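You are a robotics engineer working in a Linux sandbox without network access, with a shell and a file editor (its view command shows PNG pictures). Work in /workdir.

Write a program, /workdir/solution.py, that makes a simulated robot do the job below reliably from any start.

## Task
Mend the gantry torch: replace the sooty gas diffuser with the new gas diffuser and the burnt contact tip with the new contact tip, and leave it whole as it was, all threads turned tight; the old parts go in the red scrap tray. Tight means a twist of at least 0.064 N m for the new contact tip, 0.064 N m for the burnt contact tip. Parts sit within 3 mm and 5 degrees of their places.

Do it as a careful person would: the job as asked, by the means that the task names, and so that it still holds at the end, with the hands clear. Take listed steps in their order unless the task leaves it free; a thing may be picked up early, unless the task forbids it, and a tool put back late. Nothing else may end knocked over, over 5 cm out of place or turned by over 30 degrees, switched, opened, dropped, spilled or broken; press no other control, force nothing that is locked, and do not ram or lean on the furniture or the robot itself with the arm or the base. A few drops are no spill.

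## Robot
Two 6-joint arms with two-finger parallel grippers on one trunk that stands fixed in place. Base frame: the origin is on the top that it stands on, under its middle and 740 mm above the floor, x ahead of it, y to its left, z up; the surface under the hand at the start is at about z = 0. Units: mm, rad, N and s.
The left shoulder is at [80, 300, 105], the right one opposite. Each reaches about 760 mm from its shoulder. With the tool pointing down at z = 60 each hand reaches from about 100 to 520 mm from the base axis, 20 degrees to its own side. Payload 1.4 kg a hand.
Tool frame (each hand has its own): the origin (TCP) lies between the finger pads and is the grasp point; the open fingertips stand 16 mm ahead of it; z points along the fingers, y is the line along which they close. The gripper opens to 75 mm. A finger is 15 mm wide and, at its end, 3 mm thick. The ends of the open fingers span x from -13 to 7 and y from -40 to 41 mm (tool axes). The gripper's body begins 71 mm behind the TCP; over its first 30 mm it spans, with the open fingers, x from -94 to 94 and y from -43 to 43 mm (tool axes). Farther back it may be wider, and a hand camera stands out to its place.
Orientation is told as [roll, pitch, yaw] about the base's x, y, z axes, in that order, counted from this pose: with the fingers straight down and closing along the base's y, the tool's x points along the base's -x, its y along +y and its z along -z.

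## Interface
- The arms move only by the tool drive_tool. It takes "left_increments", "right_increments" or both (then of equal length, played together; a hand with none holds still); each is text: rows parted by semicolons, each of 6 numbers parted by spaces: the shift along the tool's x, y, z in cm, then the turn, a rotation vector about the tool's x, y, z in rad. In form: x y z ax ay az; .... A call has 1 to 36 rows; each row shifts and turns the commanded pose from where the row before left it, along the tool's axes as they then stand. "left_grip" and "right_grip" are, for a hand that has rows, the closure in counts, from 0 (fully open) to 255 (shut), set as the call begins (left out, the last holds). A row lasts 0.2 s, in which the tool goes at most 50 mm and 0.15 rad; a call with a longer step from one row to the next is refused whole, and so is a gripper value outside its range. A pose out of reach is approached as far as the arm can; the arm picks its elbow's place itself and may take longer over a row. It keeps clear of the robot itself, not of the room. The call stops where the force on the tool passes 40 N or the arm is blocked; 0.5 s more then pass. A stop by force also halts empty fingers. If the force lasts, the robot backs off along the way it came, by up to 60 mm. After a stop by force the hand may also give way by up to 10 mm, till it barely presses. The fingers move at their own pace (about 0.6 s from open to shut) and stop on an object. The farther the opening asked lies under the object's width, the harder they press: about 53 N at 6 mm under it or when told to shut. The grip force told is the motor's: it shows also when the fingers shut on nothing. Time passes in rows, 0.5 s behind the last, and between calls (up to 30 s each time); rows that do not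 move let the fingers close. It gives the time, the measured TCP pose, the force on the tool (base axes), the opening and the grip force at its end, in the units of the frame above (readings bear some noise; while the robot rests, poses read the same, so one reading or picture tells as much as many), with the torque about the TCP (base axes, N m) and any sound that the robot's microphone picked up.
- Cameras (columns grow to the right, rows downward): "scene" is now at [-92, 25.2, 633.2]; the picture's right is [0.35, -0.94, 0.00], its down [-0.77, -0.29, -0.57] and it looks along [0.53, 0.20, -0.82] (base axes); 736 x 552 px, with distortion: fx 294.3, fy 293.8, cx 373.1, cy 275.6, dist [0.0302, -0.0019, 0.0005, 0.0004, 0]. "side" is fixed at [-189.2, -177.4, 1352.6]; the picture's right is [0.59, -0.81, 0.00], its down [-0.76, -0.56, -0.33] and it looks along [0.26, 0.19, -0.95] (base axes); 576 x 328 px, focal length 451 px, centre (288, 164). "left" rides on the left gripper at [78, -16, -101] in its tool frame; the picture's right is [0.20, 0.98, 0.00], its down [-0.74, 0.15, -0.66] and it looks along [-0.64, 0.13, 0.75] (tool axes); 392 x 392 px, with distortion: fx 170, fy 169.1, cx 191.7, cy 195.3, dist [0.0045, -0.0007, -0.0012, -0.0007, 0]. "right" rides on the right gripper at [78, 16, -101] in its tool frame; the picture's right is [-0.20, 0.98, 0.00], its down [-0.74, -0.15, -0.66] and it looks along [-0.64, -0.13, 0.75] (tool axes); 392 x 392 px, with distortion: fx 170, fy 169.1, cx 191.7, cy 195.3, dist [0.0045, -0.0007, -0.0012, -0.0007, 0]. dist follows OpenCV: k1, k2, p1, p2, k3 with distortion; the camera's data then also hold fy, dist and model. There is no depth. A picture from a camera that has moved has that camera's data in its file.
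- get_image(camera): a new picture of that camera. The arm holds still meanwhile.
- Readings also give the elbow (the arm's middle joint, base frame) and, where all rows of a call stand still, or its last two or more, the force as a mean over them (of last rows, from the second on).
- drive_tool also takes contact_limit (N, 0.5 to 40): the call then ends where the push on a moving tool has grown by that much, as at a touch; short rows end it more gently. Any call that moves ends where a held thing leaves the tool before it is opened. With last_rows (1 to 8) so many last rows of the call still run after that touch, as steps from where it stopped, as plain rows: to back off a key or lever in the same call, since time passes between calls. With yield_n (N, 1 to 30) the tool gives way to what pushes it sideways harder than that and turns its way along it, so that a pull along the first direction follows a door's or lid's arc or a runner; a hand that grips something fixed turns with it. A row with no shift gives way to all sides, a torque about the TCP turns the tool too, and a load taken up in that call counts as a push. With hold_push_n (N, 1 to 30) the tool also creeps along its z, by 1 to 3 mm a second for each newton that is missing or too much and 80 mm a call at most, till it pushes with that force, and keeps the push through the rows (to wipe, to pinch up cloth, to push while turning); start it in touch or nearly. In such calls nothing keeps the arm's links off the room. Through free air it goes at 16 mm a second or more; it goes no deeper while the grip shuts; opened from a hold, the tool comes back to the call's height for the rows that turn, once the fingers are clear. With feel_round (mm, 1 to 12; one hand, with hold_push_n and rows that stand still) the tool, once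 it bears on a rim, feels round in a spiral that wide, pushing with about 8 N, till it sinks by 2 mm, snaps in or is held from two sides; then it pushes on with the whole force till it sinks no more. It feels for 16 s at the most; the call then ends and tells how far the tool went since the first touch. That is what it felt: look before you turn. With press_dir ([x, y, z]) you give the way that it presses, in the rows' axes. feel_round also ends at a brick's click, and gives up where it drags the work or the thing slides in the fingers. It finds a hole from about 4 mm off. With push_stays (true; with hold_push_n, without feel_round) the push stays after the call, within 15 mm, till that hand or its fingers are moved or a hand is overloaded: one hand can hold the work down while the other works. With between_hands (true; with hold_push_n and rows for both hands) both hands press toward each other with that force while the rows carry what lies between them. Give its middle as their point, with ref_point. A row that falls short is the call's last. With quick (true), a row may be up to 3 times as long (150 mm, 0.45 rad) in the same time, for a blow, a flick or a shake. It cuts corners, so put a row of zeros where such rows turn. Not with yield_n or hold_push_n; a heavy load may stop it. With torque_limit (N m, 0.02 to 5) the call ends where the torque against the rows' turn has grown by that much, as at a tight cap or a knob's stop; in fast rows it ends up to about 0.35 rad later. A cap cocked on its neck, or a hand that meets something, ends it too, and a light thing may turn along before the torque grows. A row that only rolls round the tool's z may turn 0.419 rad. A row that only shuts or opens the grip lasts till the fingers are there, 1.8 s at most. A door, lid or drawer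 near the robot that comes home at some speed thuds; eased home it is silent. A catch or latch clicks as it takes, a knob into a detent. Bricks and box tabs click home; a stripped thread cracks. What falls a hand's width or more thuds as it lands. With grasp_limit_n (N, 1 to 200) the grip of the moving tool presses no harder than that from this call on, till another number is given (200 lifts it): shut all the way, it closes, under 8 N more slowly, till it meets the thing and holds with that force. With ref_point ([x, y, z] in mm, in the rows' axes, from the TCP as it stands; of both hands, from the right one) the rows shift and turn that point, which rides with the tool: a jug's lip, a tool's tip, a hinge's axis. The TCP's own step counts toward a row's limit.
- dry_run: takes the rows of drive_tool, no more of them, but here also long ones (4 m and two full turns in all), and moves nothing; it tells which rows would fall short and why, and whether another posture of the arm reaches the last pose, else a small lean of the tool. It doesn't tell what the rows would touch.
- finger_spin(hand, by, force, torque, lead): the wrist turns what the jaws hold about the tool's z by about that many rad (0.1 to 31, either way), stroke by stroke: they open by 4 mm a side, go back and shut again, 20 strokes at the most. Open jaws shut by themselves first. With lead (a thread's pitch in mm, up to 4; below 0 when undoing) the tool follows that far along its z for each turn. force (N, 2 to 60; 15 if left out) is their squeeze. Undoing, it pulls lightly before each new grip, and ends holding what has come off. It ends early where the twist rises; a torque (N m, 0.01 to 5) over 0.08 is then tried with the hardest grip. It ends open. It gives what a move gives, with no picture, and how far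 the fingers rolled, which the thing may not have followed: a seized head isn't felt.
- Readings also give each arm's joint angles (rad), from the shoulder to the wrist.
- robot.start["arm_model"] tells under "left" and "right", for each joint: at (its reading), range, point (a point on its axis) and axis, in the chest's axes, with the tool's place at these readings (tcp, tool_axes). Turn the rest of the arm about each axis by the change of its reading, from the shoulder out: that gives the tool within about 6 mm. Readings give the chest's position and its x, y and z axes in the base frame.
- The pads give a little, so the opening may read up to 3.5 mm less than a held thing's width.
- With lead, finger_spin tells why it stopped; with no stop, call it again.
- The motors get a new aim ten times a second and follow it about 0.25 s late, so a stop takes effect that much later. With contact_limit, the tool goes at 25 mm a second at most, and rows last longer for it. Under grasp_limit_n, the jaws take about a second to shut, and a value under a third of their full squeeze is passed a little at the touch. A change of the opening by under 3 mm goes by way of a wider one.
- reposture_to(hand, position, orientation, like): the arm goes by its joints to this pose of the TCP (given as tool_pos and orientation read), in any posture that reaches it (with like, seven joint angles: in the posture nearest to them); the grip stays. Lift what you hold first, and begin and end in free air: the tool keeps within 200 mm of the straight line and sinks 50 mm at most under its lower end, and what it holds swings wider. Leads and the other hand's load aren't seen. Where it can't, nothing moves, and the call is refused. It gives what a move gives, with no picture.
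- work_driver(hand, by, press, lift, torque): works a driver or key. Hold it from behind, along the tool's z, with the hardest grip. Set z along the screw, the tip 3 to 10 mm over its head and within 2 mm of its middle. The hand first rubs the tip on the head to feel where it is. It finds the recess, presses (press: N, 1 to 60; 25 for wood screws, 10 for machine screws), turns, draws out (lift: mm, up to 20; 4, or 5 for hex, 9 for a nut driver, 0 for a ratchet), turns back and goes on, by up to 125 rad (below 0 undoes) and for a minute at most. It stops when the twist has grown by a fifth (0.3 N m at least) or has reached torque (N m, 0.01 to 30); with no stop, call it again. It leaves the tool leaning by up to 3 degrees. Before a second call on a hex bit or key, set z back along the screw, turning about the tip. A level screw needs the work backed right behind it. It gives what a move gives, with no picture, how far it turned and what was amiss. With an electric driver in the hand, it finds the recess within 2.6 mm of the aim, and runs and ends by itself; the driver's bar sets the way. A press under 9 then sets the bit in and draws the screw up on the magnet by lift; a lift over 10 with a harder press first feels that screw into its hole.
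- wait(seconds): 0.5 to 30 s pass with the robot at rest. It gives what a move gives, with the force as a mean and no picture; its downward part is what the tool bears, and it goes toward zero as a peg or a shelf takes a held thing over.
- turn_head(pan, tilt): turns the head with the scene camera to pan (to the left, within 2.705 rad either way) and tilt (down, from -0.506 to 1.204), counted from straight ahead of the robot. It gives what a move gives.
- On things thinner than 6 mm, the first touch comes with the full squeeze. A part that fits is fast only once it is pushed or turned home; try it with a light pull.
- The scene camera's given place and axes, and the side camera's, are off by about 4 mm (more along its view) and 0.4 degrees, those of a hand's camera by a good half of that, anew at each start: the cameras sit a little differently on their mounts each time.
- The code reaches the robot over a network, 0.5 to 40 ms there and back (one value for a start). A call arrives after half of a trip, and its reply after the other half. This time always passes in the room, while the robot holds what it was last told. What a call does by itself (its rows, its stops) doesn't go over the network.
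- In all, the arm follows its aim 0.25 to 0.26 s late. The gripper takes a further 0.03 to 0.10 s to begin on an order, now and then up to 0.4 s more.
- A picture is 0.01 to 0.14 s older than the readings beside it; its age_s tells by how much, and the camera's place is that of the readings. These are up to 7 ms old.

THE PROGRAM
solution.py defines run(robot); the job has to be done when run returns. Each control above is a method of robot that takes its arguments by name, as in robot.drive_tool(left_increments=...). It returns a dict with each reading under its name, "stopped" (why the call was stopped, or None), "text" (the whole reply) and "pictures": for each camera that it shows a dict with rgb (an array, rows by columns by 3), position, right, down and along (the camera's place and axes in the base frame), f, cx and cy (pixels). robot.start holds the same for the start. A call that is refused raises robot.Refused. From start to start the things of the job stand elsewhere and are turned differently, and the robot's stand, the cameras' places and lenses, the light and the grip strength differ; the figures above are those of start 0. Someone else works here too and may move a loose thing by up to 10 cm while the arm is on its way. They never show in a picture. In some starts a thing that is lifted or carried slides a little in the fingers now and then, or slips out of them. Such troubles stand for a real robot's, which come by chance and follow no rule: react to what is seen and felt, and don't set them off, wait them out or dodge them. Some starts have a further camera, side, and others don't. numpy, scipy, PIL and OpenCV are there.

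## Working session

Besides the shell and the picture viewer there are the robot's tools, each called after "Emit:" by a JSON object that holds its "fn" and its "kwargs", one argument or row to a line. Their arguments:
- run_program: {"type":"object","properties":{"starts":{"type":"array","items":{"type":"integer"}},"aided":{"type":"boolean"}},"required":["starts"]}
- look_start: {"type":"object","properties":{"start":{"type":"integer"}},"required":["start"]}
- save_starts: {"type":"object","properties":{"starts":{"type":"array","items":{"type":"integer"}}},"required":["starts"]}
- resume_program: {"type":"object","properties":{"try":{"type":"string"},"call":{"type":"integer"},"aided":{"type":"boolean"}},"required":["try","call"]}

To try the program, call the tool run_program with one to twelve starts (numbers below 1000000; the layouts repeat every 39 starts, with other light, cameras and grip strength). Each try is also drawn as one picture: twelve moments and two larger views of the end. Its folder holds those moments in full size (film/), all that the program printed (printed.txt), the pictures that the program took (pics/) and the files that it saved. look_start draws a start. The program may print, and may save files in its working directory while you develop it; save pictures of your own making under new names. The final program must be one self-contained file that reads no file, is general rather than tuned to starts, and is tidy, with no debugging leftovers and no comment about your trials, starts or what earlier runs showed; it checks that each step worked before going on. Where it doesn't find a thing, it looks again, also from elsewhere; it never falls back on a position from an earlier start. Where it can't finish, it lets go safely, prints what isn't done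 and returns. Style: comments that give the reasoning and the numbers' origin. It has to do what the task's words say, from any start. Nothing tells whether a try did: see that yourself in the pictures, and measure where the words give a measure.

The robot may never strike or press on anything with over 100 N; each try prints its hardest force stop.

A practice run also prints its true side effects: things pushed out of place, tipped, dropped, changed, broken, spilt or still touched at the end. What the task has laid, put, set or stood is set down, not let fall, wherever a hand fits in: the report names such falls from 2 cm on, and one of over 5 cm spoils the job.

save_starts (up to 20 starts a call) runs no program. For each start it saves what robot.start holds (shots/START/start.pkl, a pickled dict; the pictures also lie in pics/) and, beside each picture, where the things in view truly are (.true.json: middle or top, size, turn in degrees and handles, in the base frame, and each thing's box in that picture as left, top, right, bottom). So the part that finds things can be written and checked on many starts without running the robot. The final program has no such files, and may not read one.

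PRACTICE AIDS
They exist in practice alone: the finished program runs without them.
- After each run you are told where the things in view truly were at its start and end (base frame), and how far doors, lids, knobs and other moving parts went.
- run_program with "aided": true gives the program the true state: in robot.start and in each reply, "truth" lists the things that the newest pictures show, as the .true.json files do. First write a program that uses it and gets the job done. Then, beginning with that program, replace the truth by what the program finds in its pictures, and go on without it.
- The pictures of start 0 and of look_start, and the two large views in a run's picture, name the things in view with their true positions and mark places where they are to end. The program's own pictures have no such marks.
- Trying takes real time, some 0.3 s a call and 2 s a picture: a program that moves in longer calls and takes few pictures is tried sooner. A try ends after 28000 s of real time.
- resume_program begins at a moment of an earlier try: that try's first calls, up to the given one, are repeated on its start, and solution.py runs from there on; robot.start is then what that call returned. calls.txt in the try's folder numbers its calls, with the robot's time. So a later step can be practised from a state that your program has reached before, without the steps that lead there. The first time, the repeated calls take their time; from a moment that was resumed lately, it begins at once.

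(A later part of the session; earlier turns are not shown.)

View /workdir/runs/075_start824/film.png

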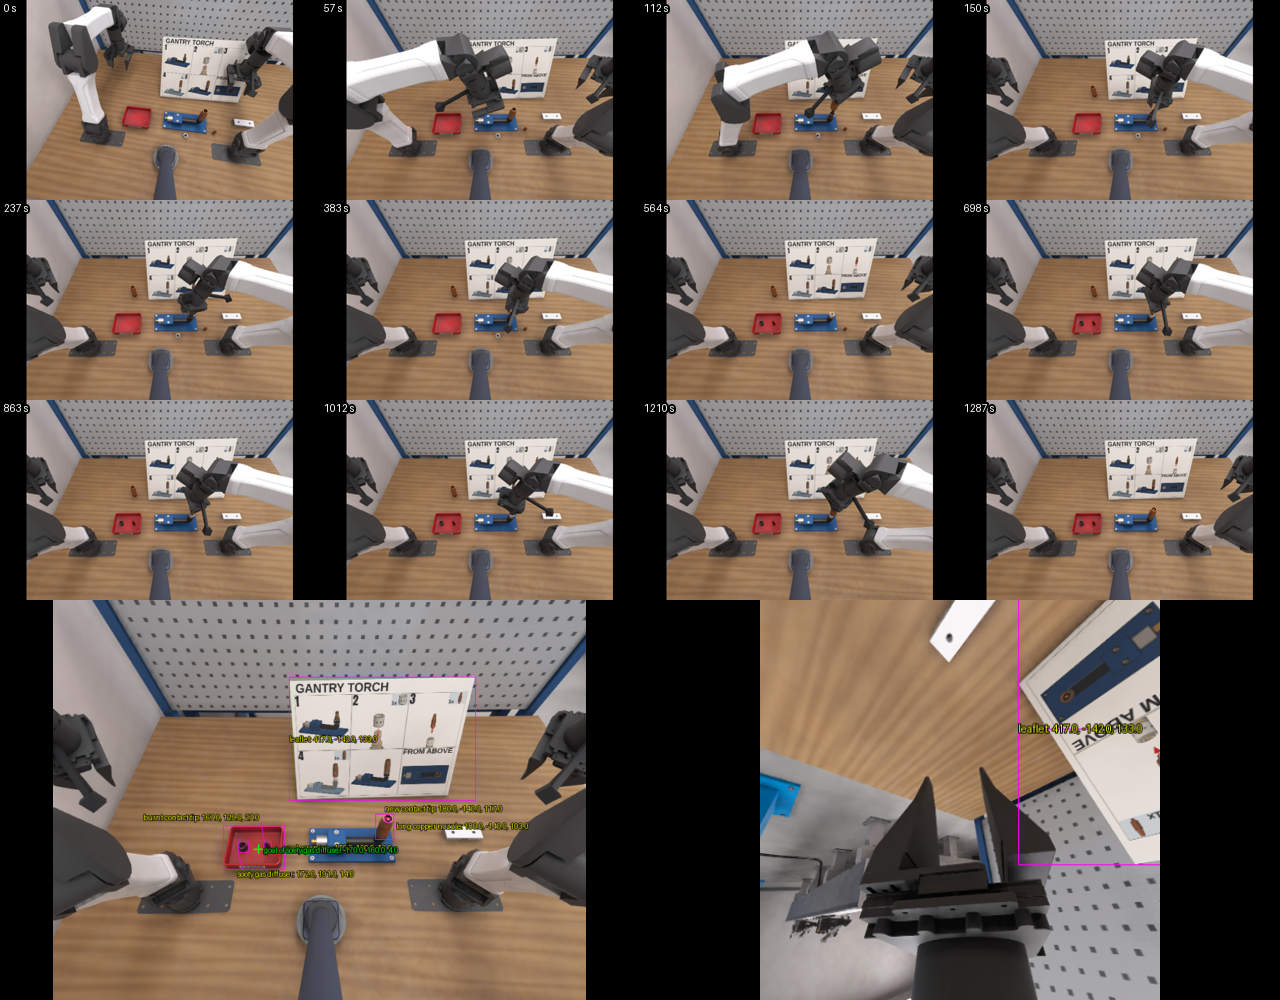

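```bash
cd /workdir/runs; for d in 075_*; do echo "== $d"; cat $d/printed.txt | head -10; done; head -c 5000 075_start824/calls.txt
```

```text
== 075_start800
The torch is mended.
== 075_start803
The torch is mended.
== 075_start806
The torch is mended.
== 075_start809
The torch is mended.
== 075_start812
The torch is mended.
== 075_start815
The torch is mended.
== 075_start818
The torch is mended.
== 075_start821
The torch is mended.
== 075_start824
Trouble in the step 'take the nozzle off': the nozzle does not come off
The torch is mended.
== 075_start827
The torch is mended.
== 075_start830
The torch is mended.
== 075_start835
The torch is mended.
1 2.8 s drive_tool
2 3.5 s reposture_to
3 5.9 s drive_tool
4 9.0 s drive_tool
5 9.7 s reposture_to
6 12.1 s drive_tool
7 13.2 s turn_head
8 13.2 s get_image
9 14.3 s dry_run
10 21.4 s drive_tool
11 21.4 s get_image
12 21.8 s dry_run
13 26.7 s drive_tool
14 26.7 s get_image
15 27.2 s dry_run
16 34.9 s drive_tool
17 38.0 s drive_tool
18 38.1 s get_image
19 38.3 s dry_run
20 46.0 s drive_tool
21 48.9 s drive_tool
22 49.0 s dry_run
23 56.6 s drive_tool
24 56.6 s get_image
25 56.9 s dry_run
26 62.1 s drive_tool
27 62.1 s get_image
28 62.4 s dry_run
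29 65.7 s drive_tool
30 65.7 s get_image
31 65.9 s dry_run
32 73.6 s drive_tool
33 75.8 s drive_tool
34 75.8 s get_image
35 78.4 s drive_tool
36 78.5 s dry_run
37 86.2 s drive_tool
38 86.2 s get_image
39 89.6 s drive_tool
40 91.1 s drive_tool
41 92.7 s drive_tool
42 94.2 s drive_tool
43 95.7 s drive_tool
44 97.3 s drive_tool
45 98.8 s drive_tool
46 100.3 s drive_tool
47 101.9 s drive_tool
48 104.8 s drive_tool
49 107.7 s drive_tool
50 109.8 s wait
51 109.8 s dry_run
52 111.5 s drive_tool
53 111.6 s dry_run
54 119.3 s drive_tool
55 119.5 s dry_run
56 124.0 s drive_tool
57 124.0 s get_image
58 126.6 s drive_tool
59 128.7 s drive_tool
60 130.2 s drive_tool
61 131.6 s drive_tool
62 134.3 s drive_tool
63 134.3 s dry_run
64 139.1 s drive_tool
65 139.1 s get_image
66 139.8 s get_image
67 143.0 s drive_tool
68 143.1 s dry_run
69 149.6 s drive_tool
70 149.7 s get_image
71 152.0 s drive_tool
72 153.6 s drive_tool
73 155.1 s drive_tool
74 156.6 s drive_tool
75 158.2 s drive_tool
76 160.7 s drive_tool
77 165.3 s drive_tool
78 166.9 s drive_tool
79 168.2 s drive_tool
80 172.8 s drive_tool
81 174.3 s drive_tool
82 177.4 s drive_tool
83 181.9 s drive_tool
84 183.5 s drive_tool
85 184.8 s drive_tool
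86 189.4 s drive_tool
87 190.9 s drive_tool
88 192.4 s drive_tool
89 195.0 s drive_tool
90 199.7 s drive_tool
91 201.2 s drive_tool
92 202.6 s drive_tool
93 207.1 s drive_tool
94 208.7 s drive_tool
95 211.5 s drive_tool
96 216.0 s drive_tool
97 217.6 s drive_tool
98 218.9 s drive_tool
99 223.4 s drive_tool
100 223.5 s get_image
101 225.0 s drive_tool
102 226.5 s drive_tool
103 228.1 s drive_tool
104 229.6 s drive_tool
105 232.3 s drive_tool
106 236.9 s drive_tool
107 238.4 s drive_tool
108 239.8 s drive_tool
109 244.3 s drive_tool
110 245.8 s drive_tool
111 248.6 s drive_tool
112 253.1 s drive_tool
113 254.6 s drive_tool
114 256.0 s drive_tool
115 260.5 s drive_tool
116 262.1 s drive_tool
117 263.6 s drive_tool
118 266.1 s drive_tool
119 270.7 s drive_tool
120 272.2 s drive_tool
121 273.5 s drive_tool
122 278.1 s drive_tool
123 279.6 s drive_tool
124 281.1 s drive_tool
125 283.9 s drive_tool
126 288.6 s drive_tool
127 290.1 s drive_tool
128 292.1 s drive_tool
129 293.6 s drive_tool
130 294.9 s drive_tool
131 299.4 s drive_tool
132 299.5 s get_image
133 301.0 s drive_tool
134 302.6 s drive_tool
135 305.1 s drive_tool
136 309.8 s drive_tool
137 311.4 s drive_tool
138 313.4 s drive_tool
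139 314.9 s drive_tool
140 316.3 s drive_tool
141 320.8 s drive_tool
142 322.3 s drive_tool
143 323.9 s drive_tool
144 325.4 s drive_tool
145 326.9 s drive_tool
146 328.5 s drive_tool
147 330.0 s drive_tool
148 331.6 s drive_tool
149 333.1 s drive_tool
150 334.6 s drive_tool
151 337.3 s drive_tool
152 341.9 s drive_tool
153 343.4 s drive_tool
154 345.1 s drive_tool
155 346.7 s drive_tool
156 348.0 s drive_tool
157 352.6 s drive_tool
158 354.2 s drive_tool
159 355.7 s drive_tool
160 358.4 s drive_tool
161 363.0 s drive_tool
162 364.5 s drive_tool
163 366.4 s drive_tool
164 368.0 s drive_tool
165 369.3 s drive_tool
166 373.8 s drive_tool
167 375.4 s drive_tool
168 376.9 s drive_tool
169 378.4 s drive_tool
170 380.0 s drive_tool
171 381.5 s drive_tool
172 383.0 s drive_tool
173 385.8 s drive_tool
174 390.5 s drive_tool
175 392.0 s drive_tool
176 394.0 s drive_tool
177 396.1 s drive_tool
178 396.5 s dry_run
179 401.1 s drive_tool
180 401.1 s get_image
181 403.9 s drive_tool
182 406.2 s drive_tool
183 407.8 s drive_tool
184 409.1 s drive_tool
185 411.8 s drive_tool
186 411.9 s get_image
187 412.1 s dry_run
188 419.8 s drive_tool
189 423.4 s drive_tool
190 423.4 s get_image
191 425.9 s drive_tool
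192 426.0 s dry_run
193 433.7 s drive_tool
194 437.5 s drive_tool
195 437.5 s get_image
196 440.0 s drive_tool
197 441.6 s drive_tool
198 443.1 s drive_tool
199 444.6 s drive_tool
200 446.2 s drive_tool
201 447.7 s drive_tool
202 449.2 s drive_tool
203 450.8 s drive_tool
204 453.5 s drive_tool
205 455.9 s drive_tool
206 456.1 s dry_run
207 462.4 s drive_tool
208 462.5 s get_image
209 465.3 s drive_tool
210 467.5 s drive_tool
211 469.0 s drive_tool
212 470.3 s drive_tool
213 473.1 s drive_tool
214 473.1 s get_image
215 473.2 s dry_run
216 479.1 s drive_tool
217 479.1 s get_image
218 481.7 s drive_tool
219 481.8 s dry_run
220 489.6 s drive_tool
221 492.3 s drive_tool
222 492.3 s get_image
223 495.0 s drive_tool
224 495.0 s get_image
225 496.9 s drive_tool
226 498.4 s drive_tool
227 500.1 s drive_tool
228 501.7 s drive_tool
2
```

```bash
cd /workdir; sed -n 1,420p solution.py
```

```text
"""Mends the gantry torch: nozzle off, burnt tip and sooty diffuser into the scrap tray,
new diffuser on, new tip screwed in tight, nozzle pressed back on.

The arms' readings are off by degrees, while the parts fit within a millimetre or two. So the
hand cameras measure each arm's errors against the torch's blue plate, all through the job,
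and all moves are planned in joint angles, where the joints' friction can be allowed for.
Every step checks its result, and after trouble takes up from what is then seen.
"""

import copy
from collections import namedtuple
from contextlib import suppress
from itertools import islice, product

import cv2
import numpy as np
from scipy.linalg import block_diag
from scipy.ndimage import map_coordinates
from scipy.spatial.transform import Rotation

# ---------------------------------------------------------------------------
# Geometry. Poses are 4x4 matrices, lengths mm, angles rad.
# ---------------------------------------------------------------------------

AHEAD, LEFTWARD, UP = np.eye(3)
FLAT = np.array([1.0, 1.0, 0.0])


def norm(v):
    return np.linalg.norm(v, axis=-1)


def unit(v):
    return v / (norm(v)[..., None] + 1e-12)


def dot(a, b):
    return np.sum(a * b, axis=-1)


def turn(vector):
    """The rotation matrix of a rotation vector."""
    return cv2.Rodrigues(np.asarray(vector, float))[0]


def turn_of(matrix):
    return Rotation.from_matrix(matrix).as_rotvec()


def pose(place=(0, 0, 0), rotation=np.eye(3)):
    result = np.eye(4)
    result[:3, :3], result[:3, 3] = rotation, place
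    return result


def inverse(frame):
    return pose(-frame[:3, 3] @ frame[:3, :3], frame[:3, :3].T)


def carry(frame, points):
    """Points given in a frame, as seen from outside it."""
    return np.asarray(points, float) @ frame[:3, :3].T + frame[:3, 3]


def nudge(step):
    """The pose of a step of six numbers: a shift and a rotation vector."""
    return pose(step[:3], turn(step[3:]))


def step_of(frame):
    return np.r_[frame[:3, 3], turn_of(frame[:3, :3])]


def raised(frame, height):
    return pose(UP * height) @ frame


def spun(frame, centre, angle):
    """A frame turned about the vertical through a point."""
    return pose(centre) @ pose(rotation=turn(UP * angle)) @ pose(-np.asarray(centre)) @ frame


def along(place, axis):
    """The pose of a round part from its foot and its axis."""
    swing = np.cross(UP, axis)
    swing = unit(swing) if norm(swing) > 1e-6 else AHEAD
    return pose(place, turn(swing * np.arccos(np.clip(axis[2], -1, 1))))


def wrapped(angle, period=2 * np.pi):
    return (angle + period / 2) % period - period / 2


FINGERS_DOWN = np.diag([-1.0, 1.0, -1.0])


def hand_at(place, heading, lean):
    """A tool pose with level jaws whose fingers lean from straight down toward a heading."""
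    return pose(place, turn(UP * heading) @ turn(-LEFTWARD * lean) @ FINGERS_DOWN)


def heading_of(hand):
    return np.arctan2(-hand[0, 1], hand[1, 1])


# ---------------------------------------------------------------------------
# The arms' kinematics; lengths from the robot's arm_model. Joints: base yaw,
# shoulder, elbow, wrist pitch, wrist side swing, roll.
# ---------------------------------------------------------------------------

SIDE = {"left": 1, "right": -1}
UPPER_ARM, FOREARM, FOREARM_BEND = 264.0, np.hypot(245, 60), np.arctan2(60, 245)
WRIST_LINK = 74.0
WRIST_TO_TCP = np.array([-44, 0, -166.3])
LINKS = [(0, 0, 0), (20, 0, 0), (0, 0, UPPER_ARM), (245, 0, 60), (0, 0, -WRIST_LINK), (0, 0, 0)]
JOINT_AXES = [UP, LEFTWARD, LEFTWARD, LEFTWARD, AHEAD, UP]
JOINT_ZERO = np.array([0, 0, np.pi / 2, np.pi / 2, 0, 0])


def forward(angles):
    """Tool pose, and a point and the axis of each joint, from the arm's shoulder."""
    place, rotation, points, axes = np.zeros(3), np.eye(3), [], []
    for link, axis, angle in zip(LINKS, JOINT_AXES, angles - JOINT_ZERO):
        place = place + rotation @ link
        points.append(place)
        axes.append(rotation @ axis)
        rotation = rotation @ turn(axis * angle)
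    tool = pose(place + rotation @ WRIST_TO_TCP, rotation @ FINGERS_DOWN)
    return tool, np.array(points), np.array(axes)


def backward(tool):
    """The elbow-up joint angles of a tool pose; None where it is too far."""
    flange = tool[:3, :3] @ FINGERS_DOWN
    wrist = tool[:3, 3] - flange @ WRIST_TO_TCP
    yaw = np.arctan2(wrist[1], wrist[0])
    local = turn(-UP * yaw) @ flange
    pitch = np.arctan2(local[0, 2], local[2, 2])
    out = np.hypot(wrist[0], wrist[1]) - LINKS[1][0] + WRIST_LINK * np.sin(pitch)
    high = wrist[2] + WRIST_LINK * np.cos(pitch)
    cosine = (out**2 + high**2 - UPPER_ARM**2 - FOREARM**2) / (2 * UPPER_ARM * FOREARM)
    if abs(cosine) > 1:
        return None
    bend = np.arccos(cosine)
    shoulder = np.arctan2(out, high) - np.arctan2(FOREARM * np.sin(bend), UPPER_ARM + FOREARM * cosine)
    elbow = bend + FOREARM_BEND
    return np.array([yaw, shoulder, elbow, pitch + np.pi - shoulder - elbow,
                     -np.arcsin(local[1, 2]), np.arctan2(local[1, 0], local[1, 1])])


def weight_torques(angles):
    """Roughly what the arm's weight puts on each joint (N m). Only its course matters:
    how far it bends each joint is measured."""
    tool, points, axes = forward(angles)
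    centres = [(points[1] + points[2]) / 2, (points[2] + points[3]) / 2,
               (points[3] + points[4]) / 2, points[4], points[4] + 70 * tool[:3, 2]]
    masses = np.array([1.5, 1.0, 0.45, 0.4, 0.7])
    borne = masses * (np.arange(6)[:, None] <= np.arange(1, 6))
    moments = borne @ centres - borne.sum(1)[:, None] * points
    return dot(np.cross(moments, -9.81e-3 * UP), axes)


# ---------------------------------------------------------------------------
# Pictures, and fitting a known outline to their edges
# ---------------------------------------------------------------------------


def given_pose(picture):
    """The camera's pose as the robot tells it; its rounded axes are made square again."""
    u, _, v = np.linalg.svd(np.array([picture["right"], picture["down"], picture["along"]], float).T)
    return pose(picture["position"], u @ v)


class View:
    """A picture with its lens and the best known pose of its camera."""

    def __init__(self, picture, frame):
        self.rgb = picture["rgb"].astype(np.float32)
        self.focal = np.array([picture["f"], picture.get("fy", picture["f"])], float)
        self.centre = np.array([picture["cx"], picture["cy"]]) - 0.5  # to pixel middles
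        self.dist = np.array(picture.get("dist", np.zeros(5)), float)
        self.frame = frame

    @property
    def eye(self):
        return self.frame[:3, 3]

    def project(self, points, thing=np.eye(4)):
        """Pixels of points that are given in the frame `thing`."""
        local = carry(inverse(self.frame) @ thing, points)
        depth = np.maximum(local[..., 2], 1.0)
        x, y = np.clip(local[..., 0] / depth, -3, 3), np.clip(local[..., 1] / depth, -3, 3)
        k1, k2, p1, p2, k3 = self.dist
        r2 = x * x + y * y
        gain = 1 + k1 * r2 + k2 * r2**2 + k3 * r2**3
        return self.centre + self.focal * np.stack(
            [x * gain + 2 * p1 * x * y + p2 * (r2 + 2 * x * x),
             y * gain + p1 * (r2 + 2 * y * y) + 2 * p2 * x * y], -1)

    def ray(self, pixels):
        pixels = np.asarray(pixels, float)
        lens = np.array([[self.focal[0], 0, self.centre[0]], [0, self.focal[1], self.centre[1]], [0, 0, 1]])
        flat = cv2.undistortPoints(pixels.reshape(-1, 1, 2), lens, self.dist).reshape(pixels.shape)
        return np.concatenate([flat, np.ones(pixels.shape[:-1] + (1,))], -1) @ self.frame[:3, :3].T

    def on_level(self, pixels, height):
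        ray = self.ray(pixels)
        return self.eye + ray * ((height - self.eye[2]) / ray[..., 2])[..., None]

    def inside(self, pixels, border=3):
        return ((pixels > border) & (pixels < np.array(self.rgb.shape[1::-1]) - 1 - border)).all(-1)

    def colour(self, pixels):
        where = [pixels[..., 1], pixels[..., 0]]
        return np.stack([map_coordinates(self.rgb[..., i], where, order=1, mode="nearest")
                         for i in range(3)], -1)

    def edges(self, outline, thing, reach, weights=None):
        """Searches across an outline, `reach` pixels each way, for the colour step.

        An outline is points, its tangents there and the outward directions. With weights,
        only a rise of that colour mix toward the outside counts. Gives the edges' pixels,
        their normals, their strength and the colours within and without.
        """
        points, tangents, outward = outline
        pixels = self.project(points, thing)
        normals = unit((self.project(points + 0.1 * tangents, thing) - pixels)[:, ::-1] * [1, -1])
        normals *= np.sign(dot(normals, self.project(points + 0.1 * outward, thing) - pixels))[:, None]
        offsets = np.arange(-reach - 1, reach + 1.01, 0.25)
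        colours = self.colour(pixels[:, None] + offsets[:, None] * normals[:, None])
        steps, offsets = colours[:, 8:] - colours[:, :-8], offsets[4:-4]
        steps = norm(steps) if weights is None else steps @ weights
        best = np.argmax(steps * np.exp(-0.5 * (offsets / reach) ** 2), 1)
        strength = steps[np.arange(len(points)), best]
        crest = np.maximum(steps - strength[:, None] / 2, 0) * (abs(offsets - offsets[best, None]) < 1.6)
        shift = crest @ offsets / (crest.sum(1) + 1e-9)
        found = pixels + shift[:, None] * normals
        strength = strength * (self.inside(found) & (abs(shift) < reach - 0.3))
        return found, normals, strength, self.colour(found - 2 * normals), self.colour(found + 2 * normals)


EDGE_NOISE = 0.4  # px; thrice an edge's own scatter, since neighbouring edges err alike


def match(view, find_edges, thing, doubt, reaches, step=np.zeros(6), blur=1e-3):
    """Fits the pose of a thing to the picture's edges, searching ever closer.

    `doubt` is the covariance of a step in the thing's own frame. find_edges(thing, reach)
    gives model points, their edge pixels and normals. All edges may lie some `blur` pixels
    too far out or in, lest a small thing's seeming size be taken for its distance. Returns
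    the step, its covariance and the number of edges that agree with the result.
    """
    prior, state = np.linalg.inv(block_diag(doubt, blur**2)), np.r_[step, 0]
    for reach in reaches:
        points, found, normals = find_edges(thing @ nudge(state[:6]), reach)
        scale = max(EDGE_NOISE, (reach - 2) / 3)
        for _ in range(4):
            frame = thing @ nudge(state[:6])
            pixels = view.project(points, frame)
            misses = dot(pixels - found, normals) + state[6]
            slopes = np.stack([dot(view.project(points + 0.01 * axis, frame) - pixels, normals) / 0.01
                               for axis in np.eye(3)], -1)
            slopes = np.c_[slopes @ turn(state[3:6]).T, np.cross(points, slopes), np.ones(len(points))]
            weighted = slopes.T / (1 + (misses / scale) ** 2) ** 1.5 / scale**2
            information = weighted @ slopes + prior
            state = state - np.linalg.solve(information, weighted @ misses + prior @ state)
    return state[:6], np.linalg.inv(information)[:6, :6], int(np.sum(abs(misses) < 0.7))


def joined(parts):
    return [np.concatenate(column) for column in zip(*parts)]


def chosen(columns, which):
    return [column[which] for column in columns]


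def segment(start, end, count, outward):
    start, end = np.asarray(start, float), np.asarray(end, float)
    points = start + (np.arange(count)[:, None] + 0.5) / count * (end - start)
    return points, np.tile(unit(end - start), (count, 1)), np.tile(outward, (count, 1))


def circle(centre, radius, count=12):
    angles = np.arange(count) * 2 * np.pi / count
    outward = np.c_[np.cos(angles), np.sin(angles), np.zeros(count)]
    return np.asarray(centre) + radius * outward, np.cross(UP, outward), outward


def silhouette(profile, eye, spacing=1.5):
    """The outline of a solid turned about z, from its (height, radius) profile."""
    profile = np.array([(profile[0][0], 0), *profile, (profile[-1][0], 0)], float)
    runs = np.diff(profile, axis=0)
    faces = unit(np.c_[-runs[:, 1], runs[:, 0]])
    bearing, parts = np.arctan2(eye[1], eye[0]), []
    for (z, r), (dz, dr), (nz, nr) in zip(profile, runs, faces):
        cosine = (nr * r + nz * (z - eye[2])) / (nr * np.hypot(*eye[:2]) + 1e-9)
        if dz > 0.4 and abs(cosine) < 1:
            for angle in bearing + np.arccos(cosine), bearing - np.arccos(cosine):
                out = np.array([np.cos(angle), np.sin(angle), 0])
                parts.append(segment(z * UP + r * out, (z + dz) * UP + (r + dr) * out,
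                                     int(np.ceil(dz / spacing)), nr * out + nz * UP))
    for k in range(1, len(profile) - 1):
        if runs[k - 1, 0] * runs[k, 1] < runs[k - 1, 1] * runs[k, 0]:  # a convex rim
            z, r = profile[k]
            points, tangents, out = circle(z * UP, r, max(12, int(2 * np.pi * r / spacing)))
            below, above = [nr * out + nz * UP for nz, nr in faces[k - 1:k + 1]]
            grazed = dot(below, eye - points) * dot(above, eye - points) < 0
            parts.append(chosen((points, tangents, below + above), grazed))
    points, tangents, outward = joined(parts)
    sight = unit(eye - points)
    return points, tangents, unit(outward - sight * dot(outward, sight)[:, None])


def in_turned(profile, points, margin=0.0):
    heights, radii = np.array(profile, float).T
    radius = np.interp(points[..., 2], heights, radii + margin, left=-1, right=-1)
    return np.hypot(points[..., 0], points[..., 1]) < radius


def hidden(points, eye, solid, start=3.0):
    """Whether the lines of sight to points pass through a solid."""
    lengths = norm(eye - points)[:, None]
    runs = np.minimum(np.arange(start, 220, 1.5), np.maximum(lengths - 30, start))
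    return solid(points[:, None] + runs[..., None] * unit(eye - points)[:, None]).any(1)


# ---------------------------------------------------------------------------
# The fingers, as the hand cameras show them (tool frame)
# ---------------------------------------------------------------------------

FULL_OPENING = 75.0
# Corners of a finger's outline: x, distance out from the pad's face, z.
FINGER_OUTLINE = np.array([(-37.3, 0.3, -26), (-21.3, 0.3, -3), (-5.5, 0, 14.8), (5, 0.2, 15.3),
                           (6.1, 2.4, 14.9), (6.1, 4.3, 5), (5.8, 6.2, -5), (6.6, 7.8, -15), (6, 12.9, -25)])
RED_RISE = np.array([1.0, 0, 0])


def in_hand(points, opening, margin=1.5):
    """Whether points lie in the fingers or the gripper's body."""
    x, y, z = np.moveaxis(points, -1, 0)
    out = abs(y) - opening / 2
    back = np.interp(z, [-55, -15, 15], [38, 8, 2.5])
    finger = ((z < 15.3 + margin) & (x < 6.5 + margin) & (x > -6 - 0.85 * (15 - z) - margin)
              & (out > -margin) & (out < back + margin))
    return finger | (z < -50) & (x < 0) & (abs(y) < 75)


def finger_edges(view, tool, reach):
    eye, parts = carry(inverse(tool), view.eye), []
    for side in 1, -1:
        corners = (FINGER_OUTLINE + LEFTWARD * FULL_OPENING / 2) * [1, side, 1]
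        for start, end, count in zip(corners, corners[1:], (8, 8, 4, 2, 5, 5, 5, 5)):
            parts.append(segment(start, end, count, side * unit(np.cross(end - start, start - eye))))
    outline = joined(parts)
    found, normals, strength, _, _ = view.edges(outline, tool, reach, RED_RISE)
    return chosen((outline[0], found, normals), strength > 25)


# ---------------------------------------------------------------------------
# The torch. The world frame has its origin on the table under the torch's
# upright axis; its x and y run along the edges of the blue plate. Sizes are
# measured in the hand cameras' pictures.
# ---------------------------------------------------------------------------

PLATE_CORNERS = np.array([(45, -40), (45, 170), (-45, 170), (-45, -40)], float)
PLATE_TOP = 8.0
WASHERS = ([(x, y, 9.95, 5.57) for x in (36, -36) for y in (-31, 161)]
           + [(x, 102.2, 44.1, 6.1) for x in (16, -16)])


def is_blue(colours):
    return colours[..., 2] > 1.25 * colours[..., 0] + 6


def in_torch(points, top):
    """Whether points lie in the upright stack, the level neck or its clamp."""
    x, y, z = np.moveaxis(points, -1, 0)
    return ((np.hypot(x, y) < 15) & (z > 14) & (z < top)
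            | (np.hypot(x, z - 27) < np.where(y > 122, 17, 13)) & (y > 0) & (y < 165)
            | (abs(x) < 25) & (y > 79) & (y < 125) & (z < 42.5))


def plate_outline(eye):
    parts = []
    for start, end in zip(PLATE_CORNERS, np.roll(PLATE_CORNERS, -1, 0)):
        outward = np.cross(np.r_[unit(end - start), 0], UP)
        # On the near side the blue ends low on the flank, on the far side at the top edge.
        height = 2.0 if (eye[:2] - start) @ outward[:2] > 0 else PLATE_TOP
        inset = 0.01 * (end - start)
        parts.append(segment([*start + inset, height], [*end - inset, height],
                             int(norm(end - start) / 4), outward))
    for *centre, radius in WASHERS:
        points, tangents, outward = circle(centre, radius)
        parts.append((points, tangents, -outward))
    return joined(parts)


def plate_edges(view, torch, reach, solid):
    eye = carry(inverse(torch), view.eye)
    outline = plate_outline(eye)
    found, normals, strength, within, without = view.edges(outline, torch, reach, RED_RISE)
    good = (is_blue(within) & (strength > 20) & (without[:, 0] > 0.8 * without[:, 2])
            & ~hidden(outline[0], eye, solid))
    return chosen((outline[0], found, normals), good)


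def turned_edges(view, thing, reach, profile, solid, top=np.inf):
    """Edges along the silhouette of a round part up to `top`, but for what `solid` (world frame) hides."""
    eye = carry(inverse(thing), view.eye)
    outline = silhouette(profile, eye)
    beside = outline[0] + 0.7 * outline[2]
    seen = ((outline[0][:, 2] < top) & ~hidden(beside, eye, lambda p: in_turned(profile, p), 0)
            & ~hidden(carry(thing, beside), view.eye, solid, 0))
    if not seen.any():
        return np.zeros((0, 3)), np.zeros((0, 2)), np.zeros((0, 2))
    outline = chosen(outline, seen)
    found, normals, strength, _, _ = view.edges(outline, thing, reach)
    return chosen((outline[0], found, normals), strength > 18)
```

```bash
cd /workdir; sed -n 420,900p solution.py
```

```text
def blue_patch(view):
    """The pixels of the largest blue patch that could be the plate, or None.

    The leaflet's drawings of it are smaller, the bench's blue frame is off the table."""
    blue = (view.rgb[..., 2] > 1.4 * view.rgb[..., 0] + 10) & (view.rgb[..., 2] > 45)
    blue = cv2.morphologyEx(blue.astype(np.uint8), cv2.MORPH_OPEN, np.ones((2, 2)))
    count, labels, stats, middles = cv2.connectedComponentsWithStats(blue)
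    for label in 1 + np.argsort(-stats[1:, cv2.CC_STAT_AREA])[:8]:
        place = view.on_level(middles[label], PLATE_TOP)
        if stats[label, cv2.CC_STAT_AREA] > 600 and view.ray(middles[label])[2] < 0 and norm(place - 65 * LEFTWARD) < 200:
            return np.argwhere(labels == label)[:, ::-1].astype(np.int32)
    return None


def rough_torch(view, doubt):
    """Where the torch seems to stand in a view that may be ten degrees off: the plate's
    border is drawn to the convex hull of the blue patch."""
    patch = blue_patch(view)
    if patch is None:
        return None
    hull = copy.copy(view)
    hull.rgb = cv2.fillConvexPoly(np.full_like(view.rgb, 255), cv2.convexHull(patch), (0, 0, 0))
    border = chosen(plate_outline(view.eye), slice(-12 * len(WASHERS)))
    swing = np.cross(unit(np.array([0, 55, PLATE_TOP]) - view.eye), unit(view.ray(patch.mean(0))))
    start = step_of(pose(view.eye) @ pose(rotation=turn(swing)) @ pose(-view.eye))

    def edges(torch, reach):
        found, normals, strength, _, _ = hull.edges(border, torch, reach, RED_RISE)
        return chosen((border[0], found, normals), strength > 50)

    return match(view, edges, np.eye(4), doubt, (40, 25, 15, 8), start)[0]


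# ---------------------------------------------------------------------------
# An arm: where it truly is, and how to bring it somewhere
# ---------------------------------------------------------------------------

# How far the command must lead each joint before friction lets it move (rad), and the
# share of that lead which only winds up the gear; both from stepping single joints.
FRICTION_LEAD = np.array([12, 21, 19, 19.5, 20, 17]) * 1e-3
WIND_UP = np.array([0.34, 0.08, 0.03, 0.04, 0.12, 0.07])
JOINT_SETS = np.array(list(product((0, 1), repeat=6)))

# The errors that the hand camera measures against the torch: the joints' zeros, their
# bending under the arm's weight, a small rest that changes with the posture, and the
# shift and turn of the arm's foot and of the camera's mount.
ZEROS, BENDING, REST, FOOT, MOUNT = (slice(i, i + 6) for i in range(0, 30, 6))
USUAL_ERRORS = np.r_[np.array([0, 0, 0, 0, 0, 0, 0, 1.5, 0, 9, 18, 0]) * 1e-3, np.zeros(18)]
REST_SPREAD = 0.9e-3
ERROR_SPREAD = np.r_[[0.045] * 6, np.array([0.01, 2, 3, 8, 8, 0.01]) * 1e-3, [REST_SPREAD] * 6,
                     20, 10, 8, 0.015, 0.02, 0.015, [2.5] * 3, [0.004] * 3]


class Trouble(Exception):
    """A step did not go as it should."""


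class Arm:
    def __init__(self, robot, name):
        self.robot, self.name = robot, name
        self.shoulder_in_base = pose((60, 300 * SIDE[name], 105))
        self.shoulder = self.shoulder_in_base  # in the world frame, once the torch is found
        self.errors, self.doubt = USUAL_ERRORS.copy(), np.diag(ERROR_SPREAD**2)
        self.reply = robot.start
        self.command = self.link = backward(self.tool_reading())
        self.mount = (inverse(self.shoulder_in_base @ self.tool_reading())
                      @ given_pose(robot.start["pictures"][name]))
        self.lead, self.rest_lead = FRICTION_LEAD.copy(), np.zeros(6)
        self.in_step = self.sighted = self.calibrated = False
        self.troubled = []  # postures in which a step went wrong
        self.trail = []  # the paths by which it has come from its parking place
        self.load = self.held = None  # the part in the fingers, and its pose in the tool frame

    # -- readings and the error model

    def tool_reading(self):
        rotation = Rotation.from_euler("xyz", self.reply[self.name + "_orientation"]).as_matrix()
        return inverse(self.shoulder_in_base) @ pose(self.reply[self.name + "_tool_pos"], rotation @ FINGERS_DOWN)

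    @property
    def opening(self):
        return self.reply[self.name + "_grip_width"]

    @property
    def squeezes(self):
        return self.reply[self.name + "_grip_force"] > 3  # open jaws read 0.1 N

    def take(self, reply):
        """Notes a reply's readings. What was known of a joint's rest error fades as it turns."""
        self.reply = reply
        a = reply[self.name + "_joint angles"]
        side = SIDE[self.name]
        told = np.array([-side * a[0], a[1], a[3], a[4], side * (a[5] - np.pi / 2), side * a[6]])
        motors = (backward(self.tool_reading()) + told) / 2  # two readings with noise of their own
        link = motors - WIND_UP * (self.command - motors)
        kept = np.ones(len(self.errors))
        kept[REST] = 0.85 * np.exp(-abs(link - self.link) / 0.2)
        self.errors *= kept
        self.doubt = self.doubt * np.outer(kept, kept) + np.diag((1 - kept**2) * REST_SPREAD**2)
        self.link = link

    def offsets(self, link):
        return self.errors[ZEROS] + self.errors[REST] + self.errors[BENDING] * weight_torques(link)

    def foot(self):
        return self.shoulder @ nudge(self.errors[FOOT])

    def chain(self, link):
        """The true tool pose, joint points and joint axes at these link angles."""
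        tool, points, axes = forward(link + self.offsets(link))
        foot = self.foot()
        return foot @ tool, carry(foot, points), axes @ foot[:3, :3].T

    @property
    def hand(self):
        return self.chain(self.link)[0]

    def camera_on(self, hand):
        return hand @ self.mount @ nudge(self.errors[MOUNT])

    def angles_for(self, hand):
        true = backward(inverse(self.foot()) @ hand)
        return None if true is None else true - self.offsets(true - self.offsets(true))

    def camera_slopes(self):
        """The camera's step (shift of the world's origin, turn) for each of the errors."""
        hand, points, axes = self.chain(self.link)
        joints = np.c_[np.cross(points, axes), axes].T

        def own_steps(frame):
            rotation = frame[:3, :3]
            return np.block([[rotation, np.cross(frame[:3, 3], rotation.T).T], [np.zeros((3, 3)), rotation]])

        return np.hstack([joints, joints * weight_torques(self.link), joints,
                          own_steps(self.foot()), own_steps(self.camera_on(hand))])

    def learn(self, frame, covariance):
        """Kalman update of the errors from a camera pose that was fitted with their doubt as
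        its prior; `covariance` is the doubt that this fit left."""
        slopes = self.camera_slopes()
        before = slopes @ self.doubt @ slopes.T
        gain = self.doubt @ slopes.T @ np.linalg.inv(before)
        for _ in range(3):
            self.errors += gain @ step_of(frame @ inverse(self.camera_on(self.hand)))
        self.doubt -= gain @ (before - covariance) @ gain.T

    def picture(self):
        picture = self.robot.get_image(camera=self.name)["pictures"][self.name]
        return View(picture, self.camera_on(self.hand))

    def find_fingers(self, view):
        """Measures the camera's mount on the open fingers in its picture."""
        camera = self.mount @ nudge(self.errors[MOUNT])
        frame, view.frame = view.frame, camera
        # The fit moves the fingers in the camera's frame: the mount's step, reversed.
        def edges(moved, reach):
            points, found, normals = finger_edges(view, moved @ inverse(camera), reach)
            return carry(inverse(camera), points), found, normals

        before = self.doubt[MOUNT, MOUNT]
        step, covariance, count = match(view, edges, camera, before, (8, 6, 4, 3, 2.5))
        view.frame = frame
        if count < 50:
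            return False
        gain = self.doubt[:, MOUNT] @ np.linalg.inv(before)
        self.errors -= gain @ step
        self.doubt -= gain @ (before - covariance) @ gain.T
        view.frame = self.camera_on(self.hand)
        return True

    # -- moving

    def rows(self, commands):
        """The arguments of drive_tool or dry_run that lead through joint commands."""
        tools = [forward(angles)[0] for angles in [self.command, *commands]]
        steps = [step_of(inverse(a) @ b) * [0.1, 0.1, 0.1, 1, 1, 1] for a, b in zip(tools, tools[1:])]
        return {self.name + "_increments": "; ".join(" ".join(f"{v:.6f}" for v in s) for s in steps)}

    def allows(self, path, hands):
        """Whether the robot would let the arm along a path, and on through some hand poses,
        without meeting itself."""
        picks = np.unique(np.linspace(len(path) - 1, 0, 36 - len(hands)).round().astype(int))
        links = [path[i] for i in picks] + [self.angles_for(hand) for hand in hands]
        return (all(link is not None for link in links)
                and "fall short" not in self.robot.dry_run(**self.rows(links))["text"])

    def send(self, commands, closure=None, **options):
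        """Plays joint commands as rows of drive_tool."""
        rows, ahead = [self.command], list(commands)
        while ahead:
            step = step_of(inverse(forward(rows[-1])[0]) @ forward(ahead[0])[0])
            if norm(step[:3]) > 45 or norm(step[3:]) > 0.14 or abs(ahead[0] - rows[-1]).max() > 0.15:
                ahead.insert(0, (rows[-1] + ahead[0]) / 2)  # too long for one row
            else:
                rows.append(ahead.pop(0))
        if closure is not None:
            options[self.name + "_grip"] = int(closure)
        for first in range(1, len(rows), 36):
            reply = self.robot.drive_tool(**self.rows(rows[first:first + 36]), **options)
            if reply["stopped"]:
                self.lose_step(reply)
                raise Trouble(f"the {self.name} arm stopped: {reply['stopped']}")
            if "out of reach" in reply["text"]:  # a row that falls short ends the call too
                self.lose_step(reply)
                if abs(rows[-1] - self.link).max() > 0.04:  # more than friction's lead is missing
                    raise Trouble(f"the {self.name} arm would meet the robot")
                return
            self.command = rows[first:first + 36][-1]
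            self.take(reply)

    def lose_step(self, reply):
        """After a call that ended early the robot holds about where it is."""
        self.reply = reply
        self.command = backward(self.tool_reading())
        self.take(reply)
        self.in_step = False

    def get_in_step(self):
        """Rows only shift the command; this sets it outright. For free air."""
        tool = self.shoulder_in_base @ forward(self.link)[0]
        self.in_step = True
        try:
            reply = self.robot.reposture_to(
                hand=self.name, position=list(tool[:3, 3]),
                orientation=list(Rotation.from_matrix(tool[:3, :3] @ FINGERS_DOWN).as_euler("xyz")))
        except self.robot.Refused:
            return  # what is left of the difference is learnt as the lead at rest
        self.command = self.link
        self.take(reply)

    def follow(self, path, free=True, **options):
        """Leads the joints along link angles, each by its friction's lead, and then lets the
        command fall back so that friction holds them. Free moves refine the leads."""
        path = np.array([self.link, *path])
        ways = np.sign(np.diff(path, axis=0)) * (np.ptp(path, axis=0) > 1.5e-3)
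        commands = [path[0] + self.rest_lead + 0.8 * ways[0] * self.lead]
        commands += list(path[1:] + self.rest_lead + ways * self.lead)
        commands += [commands[-1]] * 2 + [path[-1] + self.rest_lead]
        self.send(commands, **options)
        if free and "leant on" in self.reply["text"]:
            raise Trouble(f"the {self.name} arm leans on something")
        if free:
            tail = np.array([np.argmax(np.r_[way[::-1] != way[-1], True]) for way in ways.T])
            travel = abs(path[-1] - path[len(path) - 1 - tail, np.arange(6)])
            short = np.clip(path[-1] - self.link, -0.012, 0.012) * (ways[-1] != 0)
            self.rest_lead += 0.3 * short * np.where(travel > 0.012, 1, 0.5)
            self.lead = np.clip(self.lead + 0.12 * short * ways[-1], 0.7 * FRICTION_LEAD, 1.4 * FRICTION_LEAD)

    def line(self, start, end, stride=25.0):
        """Link angles along the straight line between hand poses, `stride` mm to a row."""
        step = step_of(inverse(start) @ end)
        count = int(max(norm(step[:3]), 250 * norm(step[3:])) / stride) + 1
        return [self.angles_for(start @ nudge(step * (i + 1) / count)) for i in range(count)]

    def move(self, *hands, stride=25.0, **options):
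        stops = [self.hand, *hands]
        path = [angles for a, b in zip(stops, stops[1:]) for angles in self.line(a, b, stride)]
        if any(angles is None for angles in path):
            raise Trouble(f"a place is too far for the {self.name} arm")
        self.follow(path, **options)

    def settle(self, hand, within=0.6, point=(0, 0, 0), height=1.5):
        """Brings a point of the tool to where it lies in this hand pose: `within` so many mm
        across and `height` mm in height, the tool's tilt within 0.025 rad.

        Every joint that moves slips by some mrad at random, which is most of a millimetre at
        the tool. So each trim uses the set of joints that leaves the least expected error.
        """
        goal, leads = carry(hand, point), (self.lead.copy(), self.rest_lead.copy())
        weights = within / np.array([within, within, height, 0.025, 0.025, 0.04])
        for _ in range(8):
            now, points, axes = self.chain(self.link)
            miss = weights * np.r_[goal - carry(now, point), turn_of(hand[:3, :3] @ now[:3, :3].T)]
            if max(norm(miss[:2]), abs(miss[2]), norm(miss[3:])) < within:
                break
            levers = weights * np.c_[np.cross(axes, carry(now, point) - points), axes]
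            changes = np.array([np.linalg.solve(used @ used.T + 9 * np.eye(6), used @ miss)
                                for used in JOINT_SETS[..., None] * levers])
            changes *= abs(changes) > 0.002  # less would not overcome the friction
            slips = (changes != 0) @ (0.12 * FRICTION_LEAD * norm(levers)) ** 2
            errors = norm(miss - changes @ levers) ** 2 + np.where(changes.any(1), slips, np.inf)
            self.follow([self.link + changes[errors.argmin()]])
        if norm(goal - carry(self.hand, point)) > 5:
            self.lead, self.rest_lead = leads  # it is held up, so its misses told nothing of friction
            raise Trouble(f"the {self.name} hand does not get to its place")

    def holds(self, part):
        """The pads give by up to 3.5 mm; across its corners a tip is 1.7 mm wider."""
        return -3.5 < self.opening - part.width < 2.5

    def jaws(self, opening, force=200):
        """Sets the opening; shutting on a thing, the jaws press with `force` at most."""
        closure = np.clip(round(255 * (1 - opening / FULL_OPENING)), 0, 255)
        self.send([self.command] * (3 if force == 200 else 7), closure, grasp_limit_n=force)
        return self.opening


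# ---------------------------------------------------------------------------
# Room to move: the hand as spheres, everything else as solids
# ---------------------------------------------------------------------------


class Solid:
    """A prism along its frame's z whose section is a rectangle grown by a radius.
    `berth` is how far the hand would like to stay from it."""

    def __init__(self, frame, low, high, half=(0, 0), radius=0.0, berth=12.0):
        self.frame, self.low, self.high = frame, low, high
        self.half, self.radius, self.berth = np.array(half, float), radius, berth

    def spans(self, place):
        return (abs(carry(inverse(self.frame), place)[:2]) < self.half).all()

    def outline(self):
        """Points on the surface, whose hull is the solid."""
        ring = circle((0, 0, 0), 1, 16)[0] @ turn(UP * 0.01)
        ring = ring * self.radius + np.sign(ring) * [*self.half, 0]
        heights = np.linspace(self.low, self.high, int((self.high - self.low) / 40) + 2)
        return carry(self.frame, (ring + heights[:, None, None] * UP).reshape(-1, 3))


BENCH = Solid(pose(), -50, 0, (2000, 2000), berth=0)
PLATE = Solid(pose((0, 65, 0)), 0, PLATE_TOP, (45, 105), berth=5)
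BLACK_NECK = [Solid(along((0, 0, 27), LEFTWARD), 0, 80, radius=12),  # its level run
              Solid(pose(), 23, 50, radius=12.5),  # elbow
              Solid(pose(), 50, 65, radius=14)]  # collar
TORCH = [*BLACK_NECK,
         Solid(pose((0, 102, 0)), 0, 46, (25, 23)),  # clamp
         Solid(along((0, 0, 27), LEFTWARD), 124, 165, radius=17),  # hose nut
         Solid(pose(), 65, 79, radius=11),  # the nozzle's seat
         Solid(pose(), 79, 101, radius=6.5)]  # the tip's holder


def robot_solids(base):
    """The head's post with its foot; each arm's shoulder, column and foot plate. The robot
    itself mostly refuses to bring a hand within some 30 mm of them."""
    return [Solid(base, 0, 30, radius=54, berth=20), Solid(base, 0, 150, radius=34, berth=35),
            Solid(base @ along((0, 0, 130), unit(np.array([-0.55, 0, 1]))), 0, 320, radius=30, berth=35),
            *(solid for foot in (base @ pose((60, y, 0)) for y in (300, -300)) for solid in (
                Solid(foot, 60, 150, radius=52, berth=35), Solid(foot, 0, 60, radius=39, berth=40),
                Solid(foot, 0, 2.5, (37, 103), berth=6)))]


def arm_solids(arm):
    """Upper arm, forearm and hand of an arm at rest."""
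    hand, points, _ = arm.chain(arm.link)
    limbs = [Solid(along(a, unit(b - a)), -35, norm(b - a) + 35, radius=56, berth=30)
             for a, b in zip(points[1:3], points[2:4])]
    return limbs + [Solid(hand, -260, 16, (80, 50), 22, berth=35)]


def finger_spheres():
    """One finger, from its outline: x, distance out from the pad's face, z, radius."""
    spheres = [(-88, 10, -61, 11), (-70, 10, -57, 11)]  # its root flares out along the rail
    for z in 14, 9, 3, -4, -12, -22, -34, -48, -62, -76:
        radius = np.interp(z, [-62, -45, -25, -15, 15], [32, 25, 13, 8, 2.5]) / 2
        back = np.interp(z, [-62, -26, -3, 15], [-70, -37, -21, -5.5]) + radius
        count = int((6 - radius - back) / max(1.3 * radius, 4)) + 2
        spheres += [(x, radius, z, radius) for x in np.linspace(back, 6 - radius, count)]
    return np.array(spheres)


FINGER = finger_spheres()
BODY = np.array([(x, y, -88, 26) for x in (-76, -46, -16) for y in (-26, 0, 26)]
                + [(-44, 0, -125, 40), (-44, 0, -166, 45), (-56, 0, -205, 58)], float)


def hand_spheres(name, opening):
    """Spheres (x, y, z, radius) round the fingers, the body and the camera on its stalk."""
    finger = FINGER + [0, opening / 2, 0, 0]
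    camera = [(82, -16 * SIDE[name], -109, 25), (45, -12 * SIDE[name], -113, 14), (20, -8 * SIDE[name], -117, 14)]
    return np.vstack([finger, finger * [1, -1, 1, 1], BODY, camera])


# The joints' ranges, less what friction makes the command lead; the elbow stays a little bent.
LOWEST = np.array([-2.4, -1.4, 0.55, -1.46, -1.44, -1.99])
HIGHEST = np.array([2.4, 1.9, 2.9, 1.47, 1.44, 1.99])
# Out of the head camera's view of the bench and of the other arm's way, yet inside the
# bench's edge, where a wall may stand.
PARKED = {name: backward(hand_at(turn(UP * 0.6 * side) @ [195, 0, 110], 0.6 * side, 0.3))
          for name, side in SIDE.items()}


def in_range(link, slack=0.03):
    return link is not None and (link > LOWEST - slack).all() and (link < HIGHEST + slack).all()


def is_parked(arm):
    return abs(arm.link - PARKED[arm.name]).max() < 0.06


class Room:
    """The solids round an arm, for judging its postures and finding ways between them."""

    def __init__(self, arm, solids):
        self.arm = arm
        self.into = np.array([inverse(solid.frame) for solid in solids])
        self.sizes = np.array([[*s.half, s.radius, s.low, s.high] for s in solids]).T[..., None]
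        self.berth = np.array([solid.berth for solid in solids])

    def gaps(self, spheres):
        """Each solid's distance from the nearest of some spheres (x, y, z, radius)."""
        x, y, z = np.moveaxis(self.into[:, :3, :3] @ spheres[:, :3].T + self.into[:, :3, 3:], 1, 0)
        half_x, half_y, radius, low, high = self.sizes
        x, y, end = abs(x) - half_x, abs(y) - half_y, np.maximum(low - z, z - high)
        side = np.hypot(np.maximum(x, 0), np.maximum(y, 0)) + np.minimum(np.maximum(x, y), 0) - radius
        distance = np.hypot(np.maximum(side, 0), np.maximum(end, 0)) + np.minimum(np.maximum(side, end), 0)
        return (distance - spheres[:, 3]).min(1)

    def gaps_at(self, link, spheres):
        """The same for the arm in a posture, with spheres that are given in its tool frame."""
        hand, points, axes = self.arm.chain(link)
        motor = points[4] + 75 * axes[4]  # that of the wrist's side swing juts out along its axis
        limbs = np.c_[[points[2], (points[2] + points[3]) / 2, points[3], motor], [55, 45, 45, 42]]
        return self.gaps(np.vstack([np.c_[carry(hand, spheres[:, :3]), spheres[:, 3]], limbs]))

    def cost(self, hand, spheres, margin=0.0):
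        """How awkward a hand pose is: near solids, near the wrist's limits, far stretched or
        folded, or like one that has led to trouble."""
        link = self.arm.angles_for(hand)
        if not in_range(link, 0.03 if self.arm.load else 0):  # a part is never held just as planned
            return np.inf
        gaps = self.gaps_at(link, spheres) - margin
        if gaps.min() < -0.5:
            return np.inf
        return (np.sum(np.maximum(self.berth - gaps, 0) ** 2 / (self.berth + 1)) + link[4] ** 2
                + 0.5 * link[5] ** 2 + 300 * max(link[3] - 1.32, 0) ** 2 + 8 * max(1.2 - link[2], 0) ** 2
                + 40 * max(link[2] - 2.45, 0) ** 2 + 8 * sum(abs(link - other).max() < 0.2 for other in self.arm.troubled))

    def hides(self, place, hand):
        """Whether a solid stands between a place and the camera of a hand."""
        sight = unit(self.arm.camera_on(hand)[:3, 3] - place)
        return self.gaps(np.c_[place + np.arange(20, 120, 5)[:, None] * sight, np.full(20, 5)]).min() < 0

    def upper_arm_hides(self, place, hand):
        _, points, _ = self.arm.chain(self.arm.angles_for(hand))
        sight = np.linspace(place, self.arm.camera_on(hand)[:3, 3], 20)
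        return norm(np.linspace(points[1], points[2], 15)[:, None] - sight).min() < 45

    def shows_plate(self, hand):
        """Whether a hand's camera sees enough of the plate to measure the arm's errors. Its
        picture reaches 1.15 times the depth to each side, and the plate is 210 mm long."""
        x, y, depth = carry(inverse(self.arm.camera_on(hand)), PLATE.frame[:3, 3])
        return max(abs(x), abs(y)) < 1.5 * depth

    def aloft(self, link, radius):
        """A posture with the same swing and roll that has the hand well above the torch."""
        high = backward(hand_at((radius, 0, 130), 0, 0.45))
        return np.array([link[0], *high[1:5], link[5]])

    def route(self, goal, spheres, margin=0.0):
        """Link angles from the present posture to another: straight if there is room, else
        level with the higher end, else aloft. Nothing is passed nearer than need be."""
        start = self.arm.link
        ends = np.minimum(self.gaps_at(start, spheres), self.gaps_at(goal, spheres))
        wanted = np.minimum(np.maximum(0.6 * self.berth, 18) + 0.6 * margin, ends) - 1
        hands = [self.arm.chain(link)[0] for link in (start, goal)]
        top = max(hand[2, 3] for hand in hands)
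        stops = [[]] + [[self.arm.angles_for(raised(hand, top + more - hand[2, 3])) for hand in hands]
                        for more in (0, 25, 60)]
        stops += [vias for radius in (250, 200, 320) for vias in (
            [self.aloft(goal, radius)], [self.aloft(start, radius)],
            [self.aloft(start, radius), self.aloft(goal, radius)])]
        best = -np.inf, None
        for vias in stops:
            if not all(map(in_range, vias)):
                continue
            corners = [start, *vias, goal]
            # Checked every 0.02 rad, some 8 mm of the hand; a row makes three such steps.
            path = np.vstack([np.linspace(a, b, 3 * int(abs(b - a).max() / 0.06) + 4)[1:]
                              for a, b in zip(corners, corners[1:]) if abs(b - a).max() > 1e-3 or b is goal])
            gaps = np.min([self.gaps_at(link, spheres) for link in path], 0)
            if (gaps >= wanted).all():
                return path[2::3]
            if (gaps >= np.minimum(8, ends - 3)).all():
                best = max(best, ((gaps - wanted).min(), path[2::3]), key=lambda entry: entry[0])
        return best[1]
```

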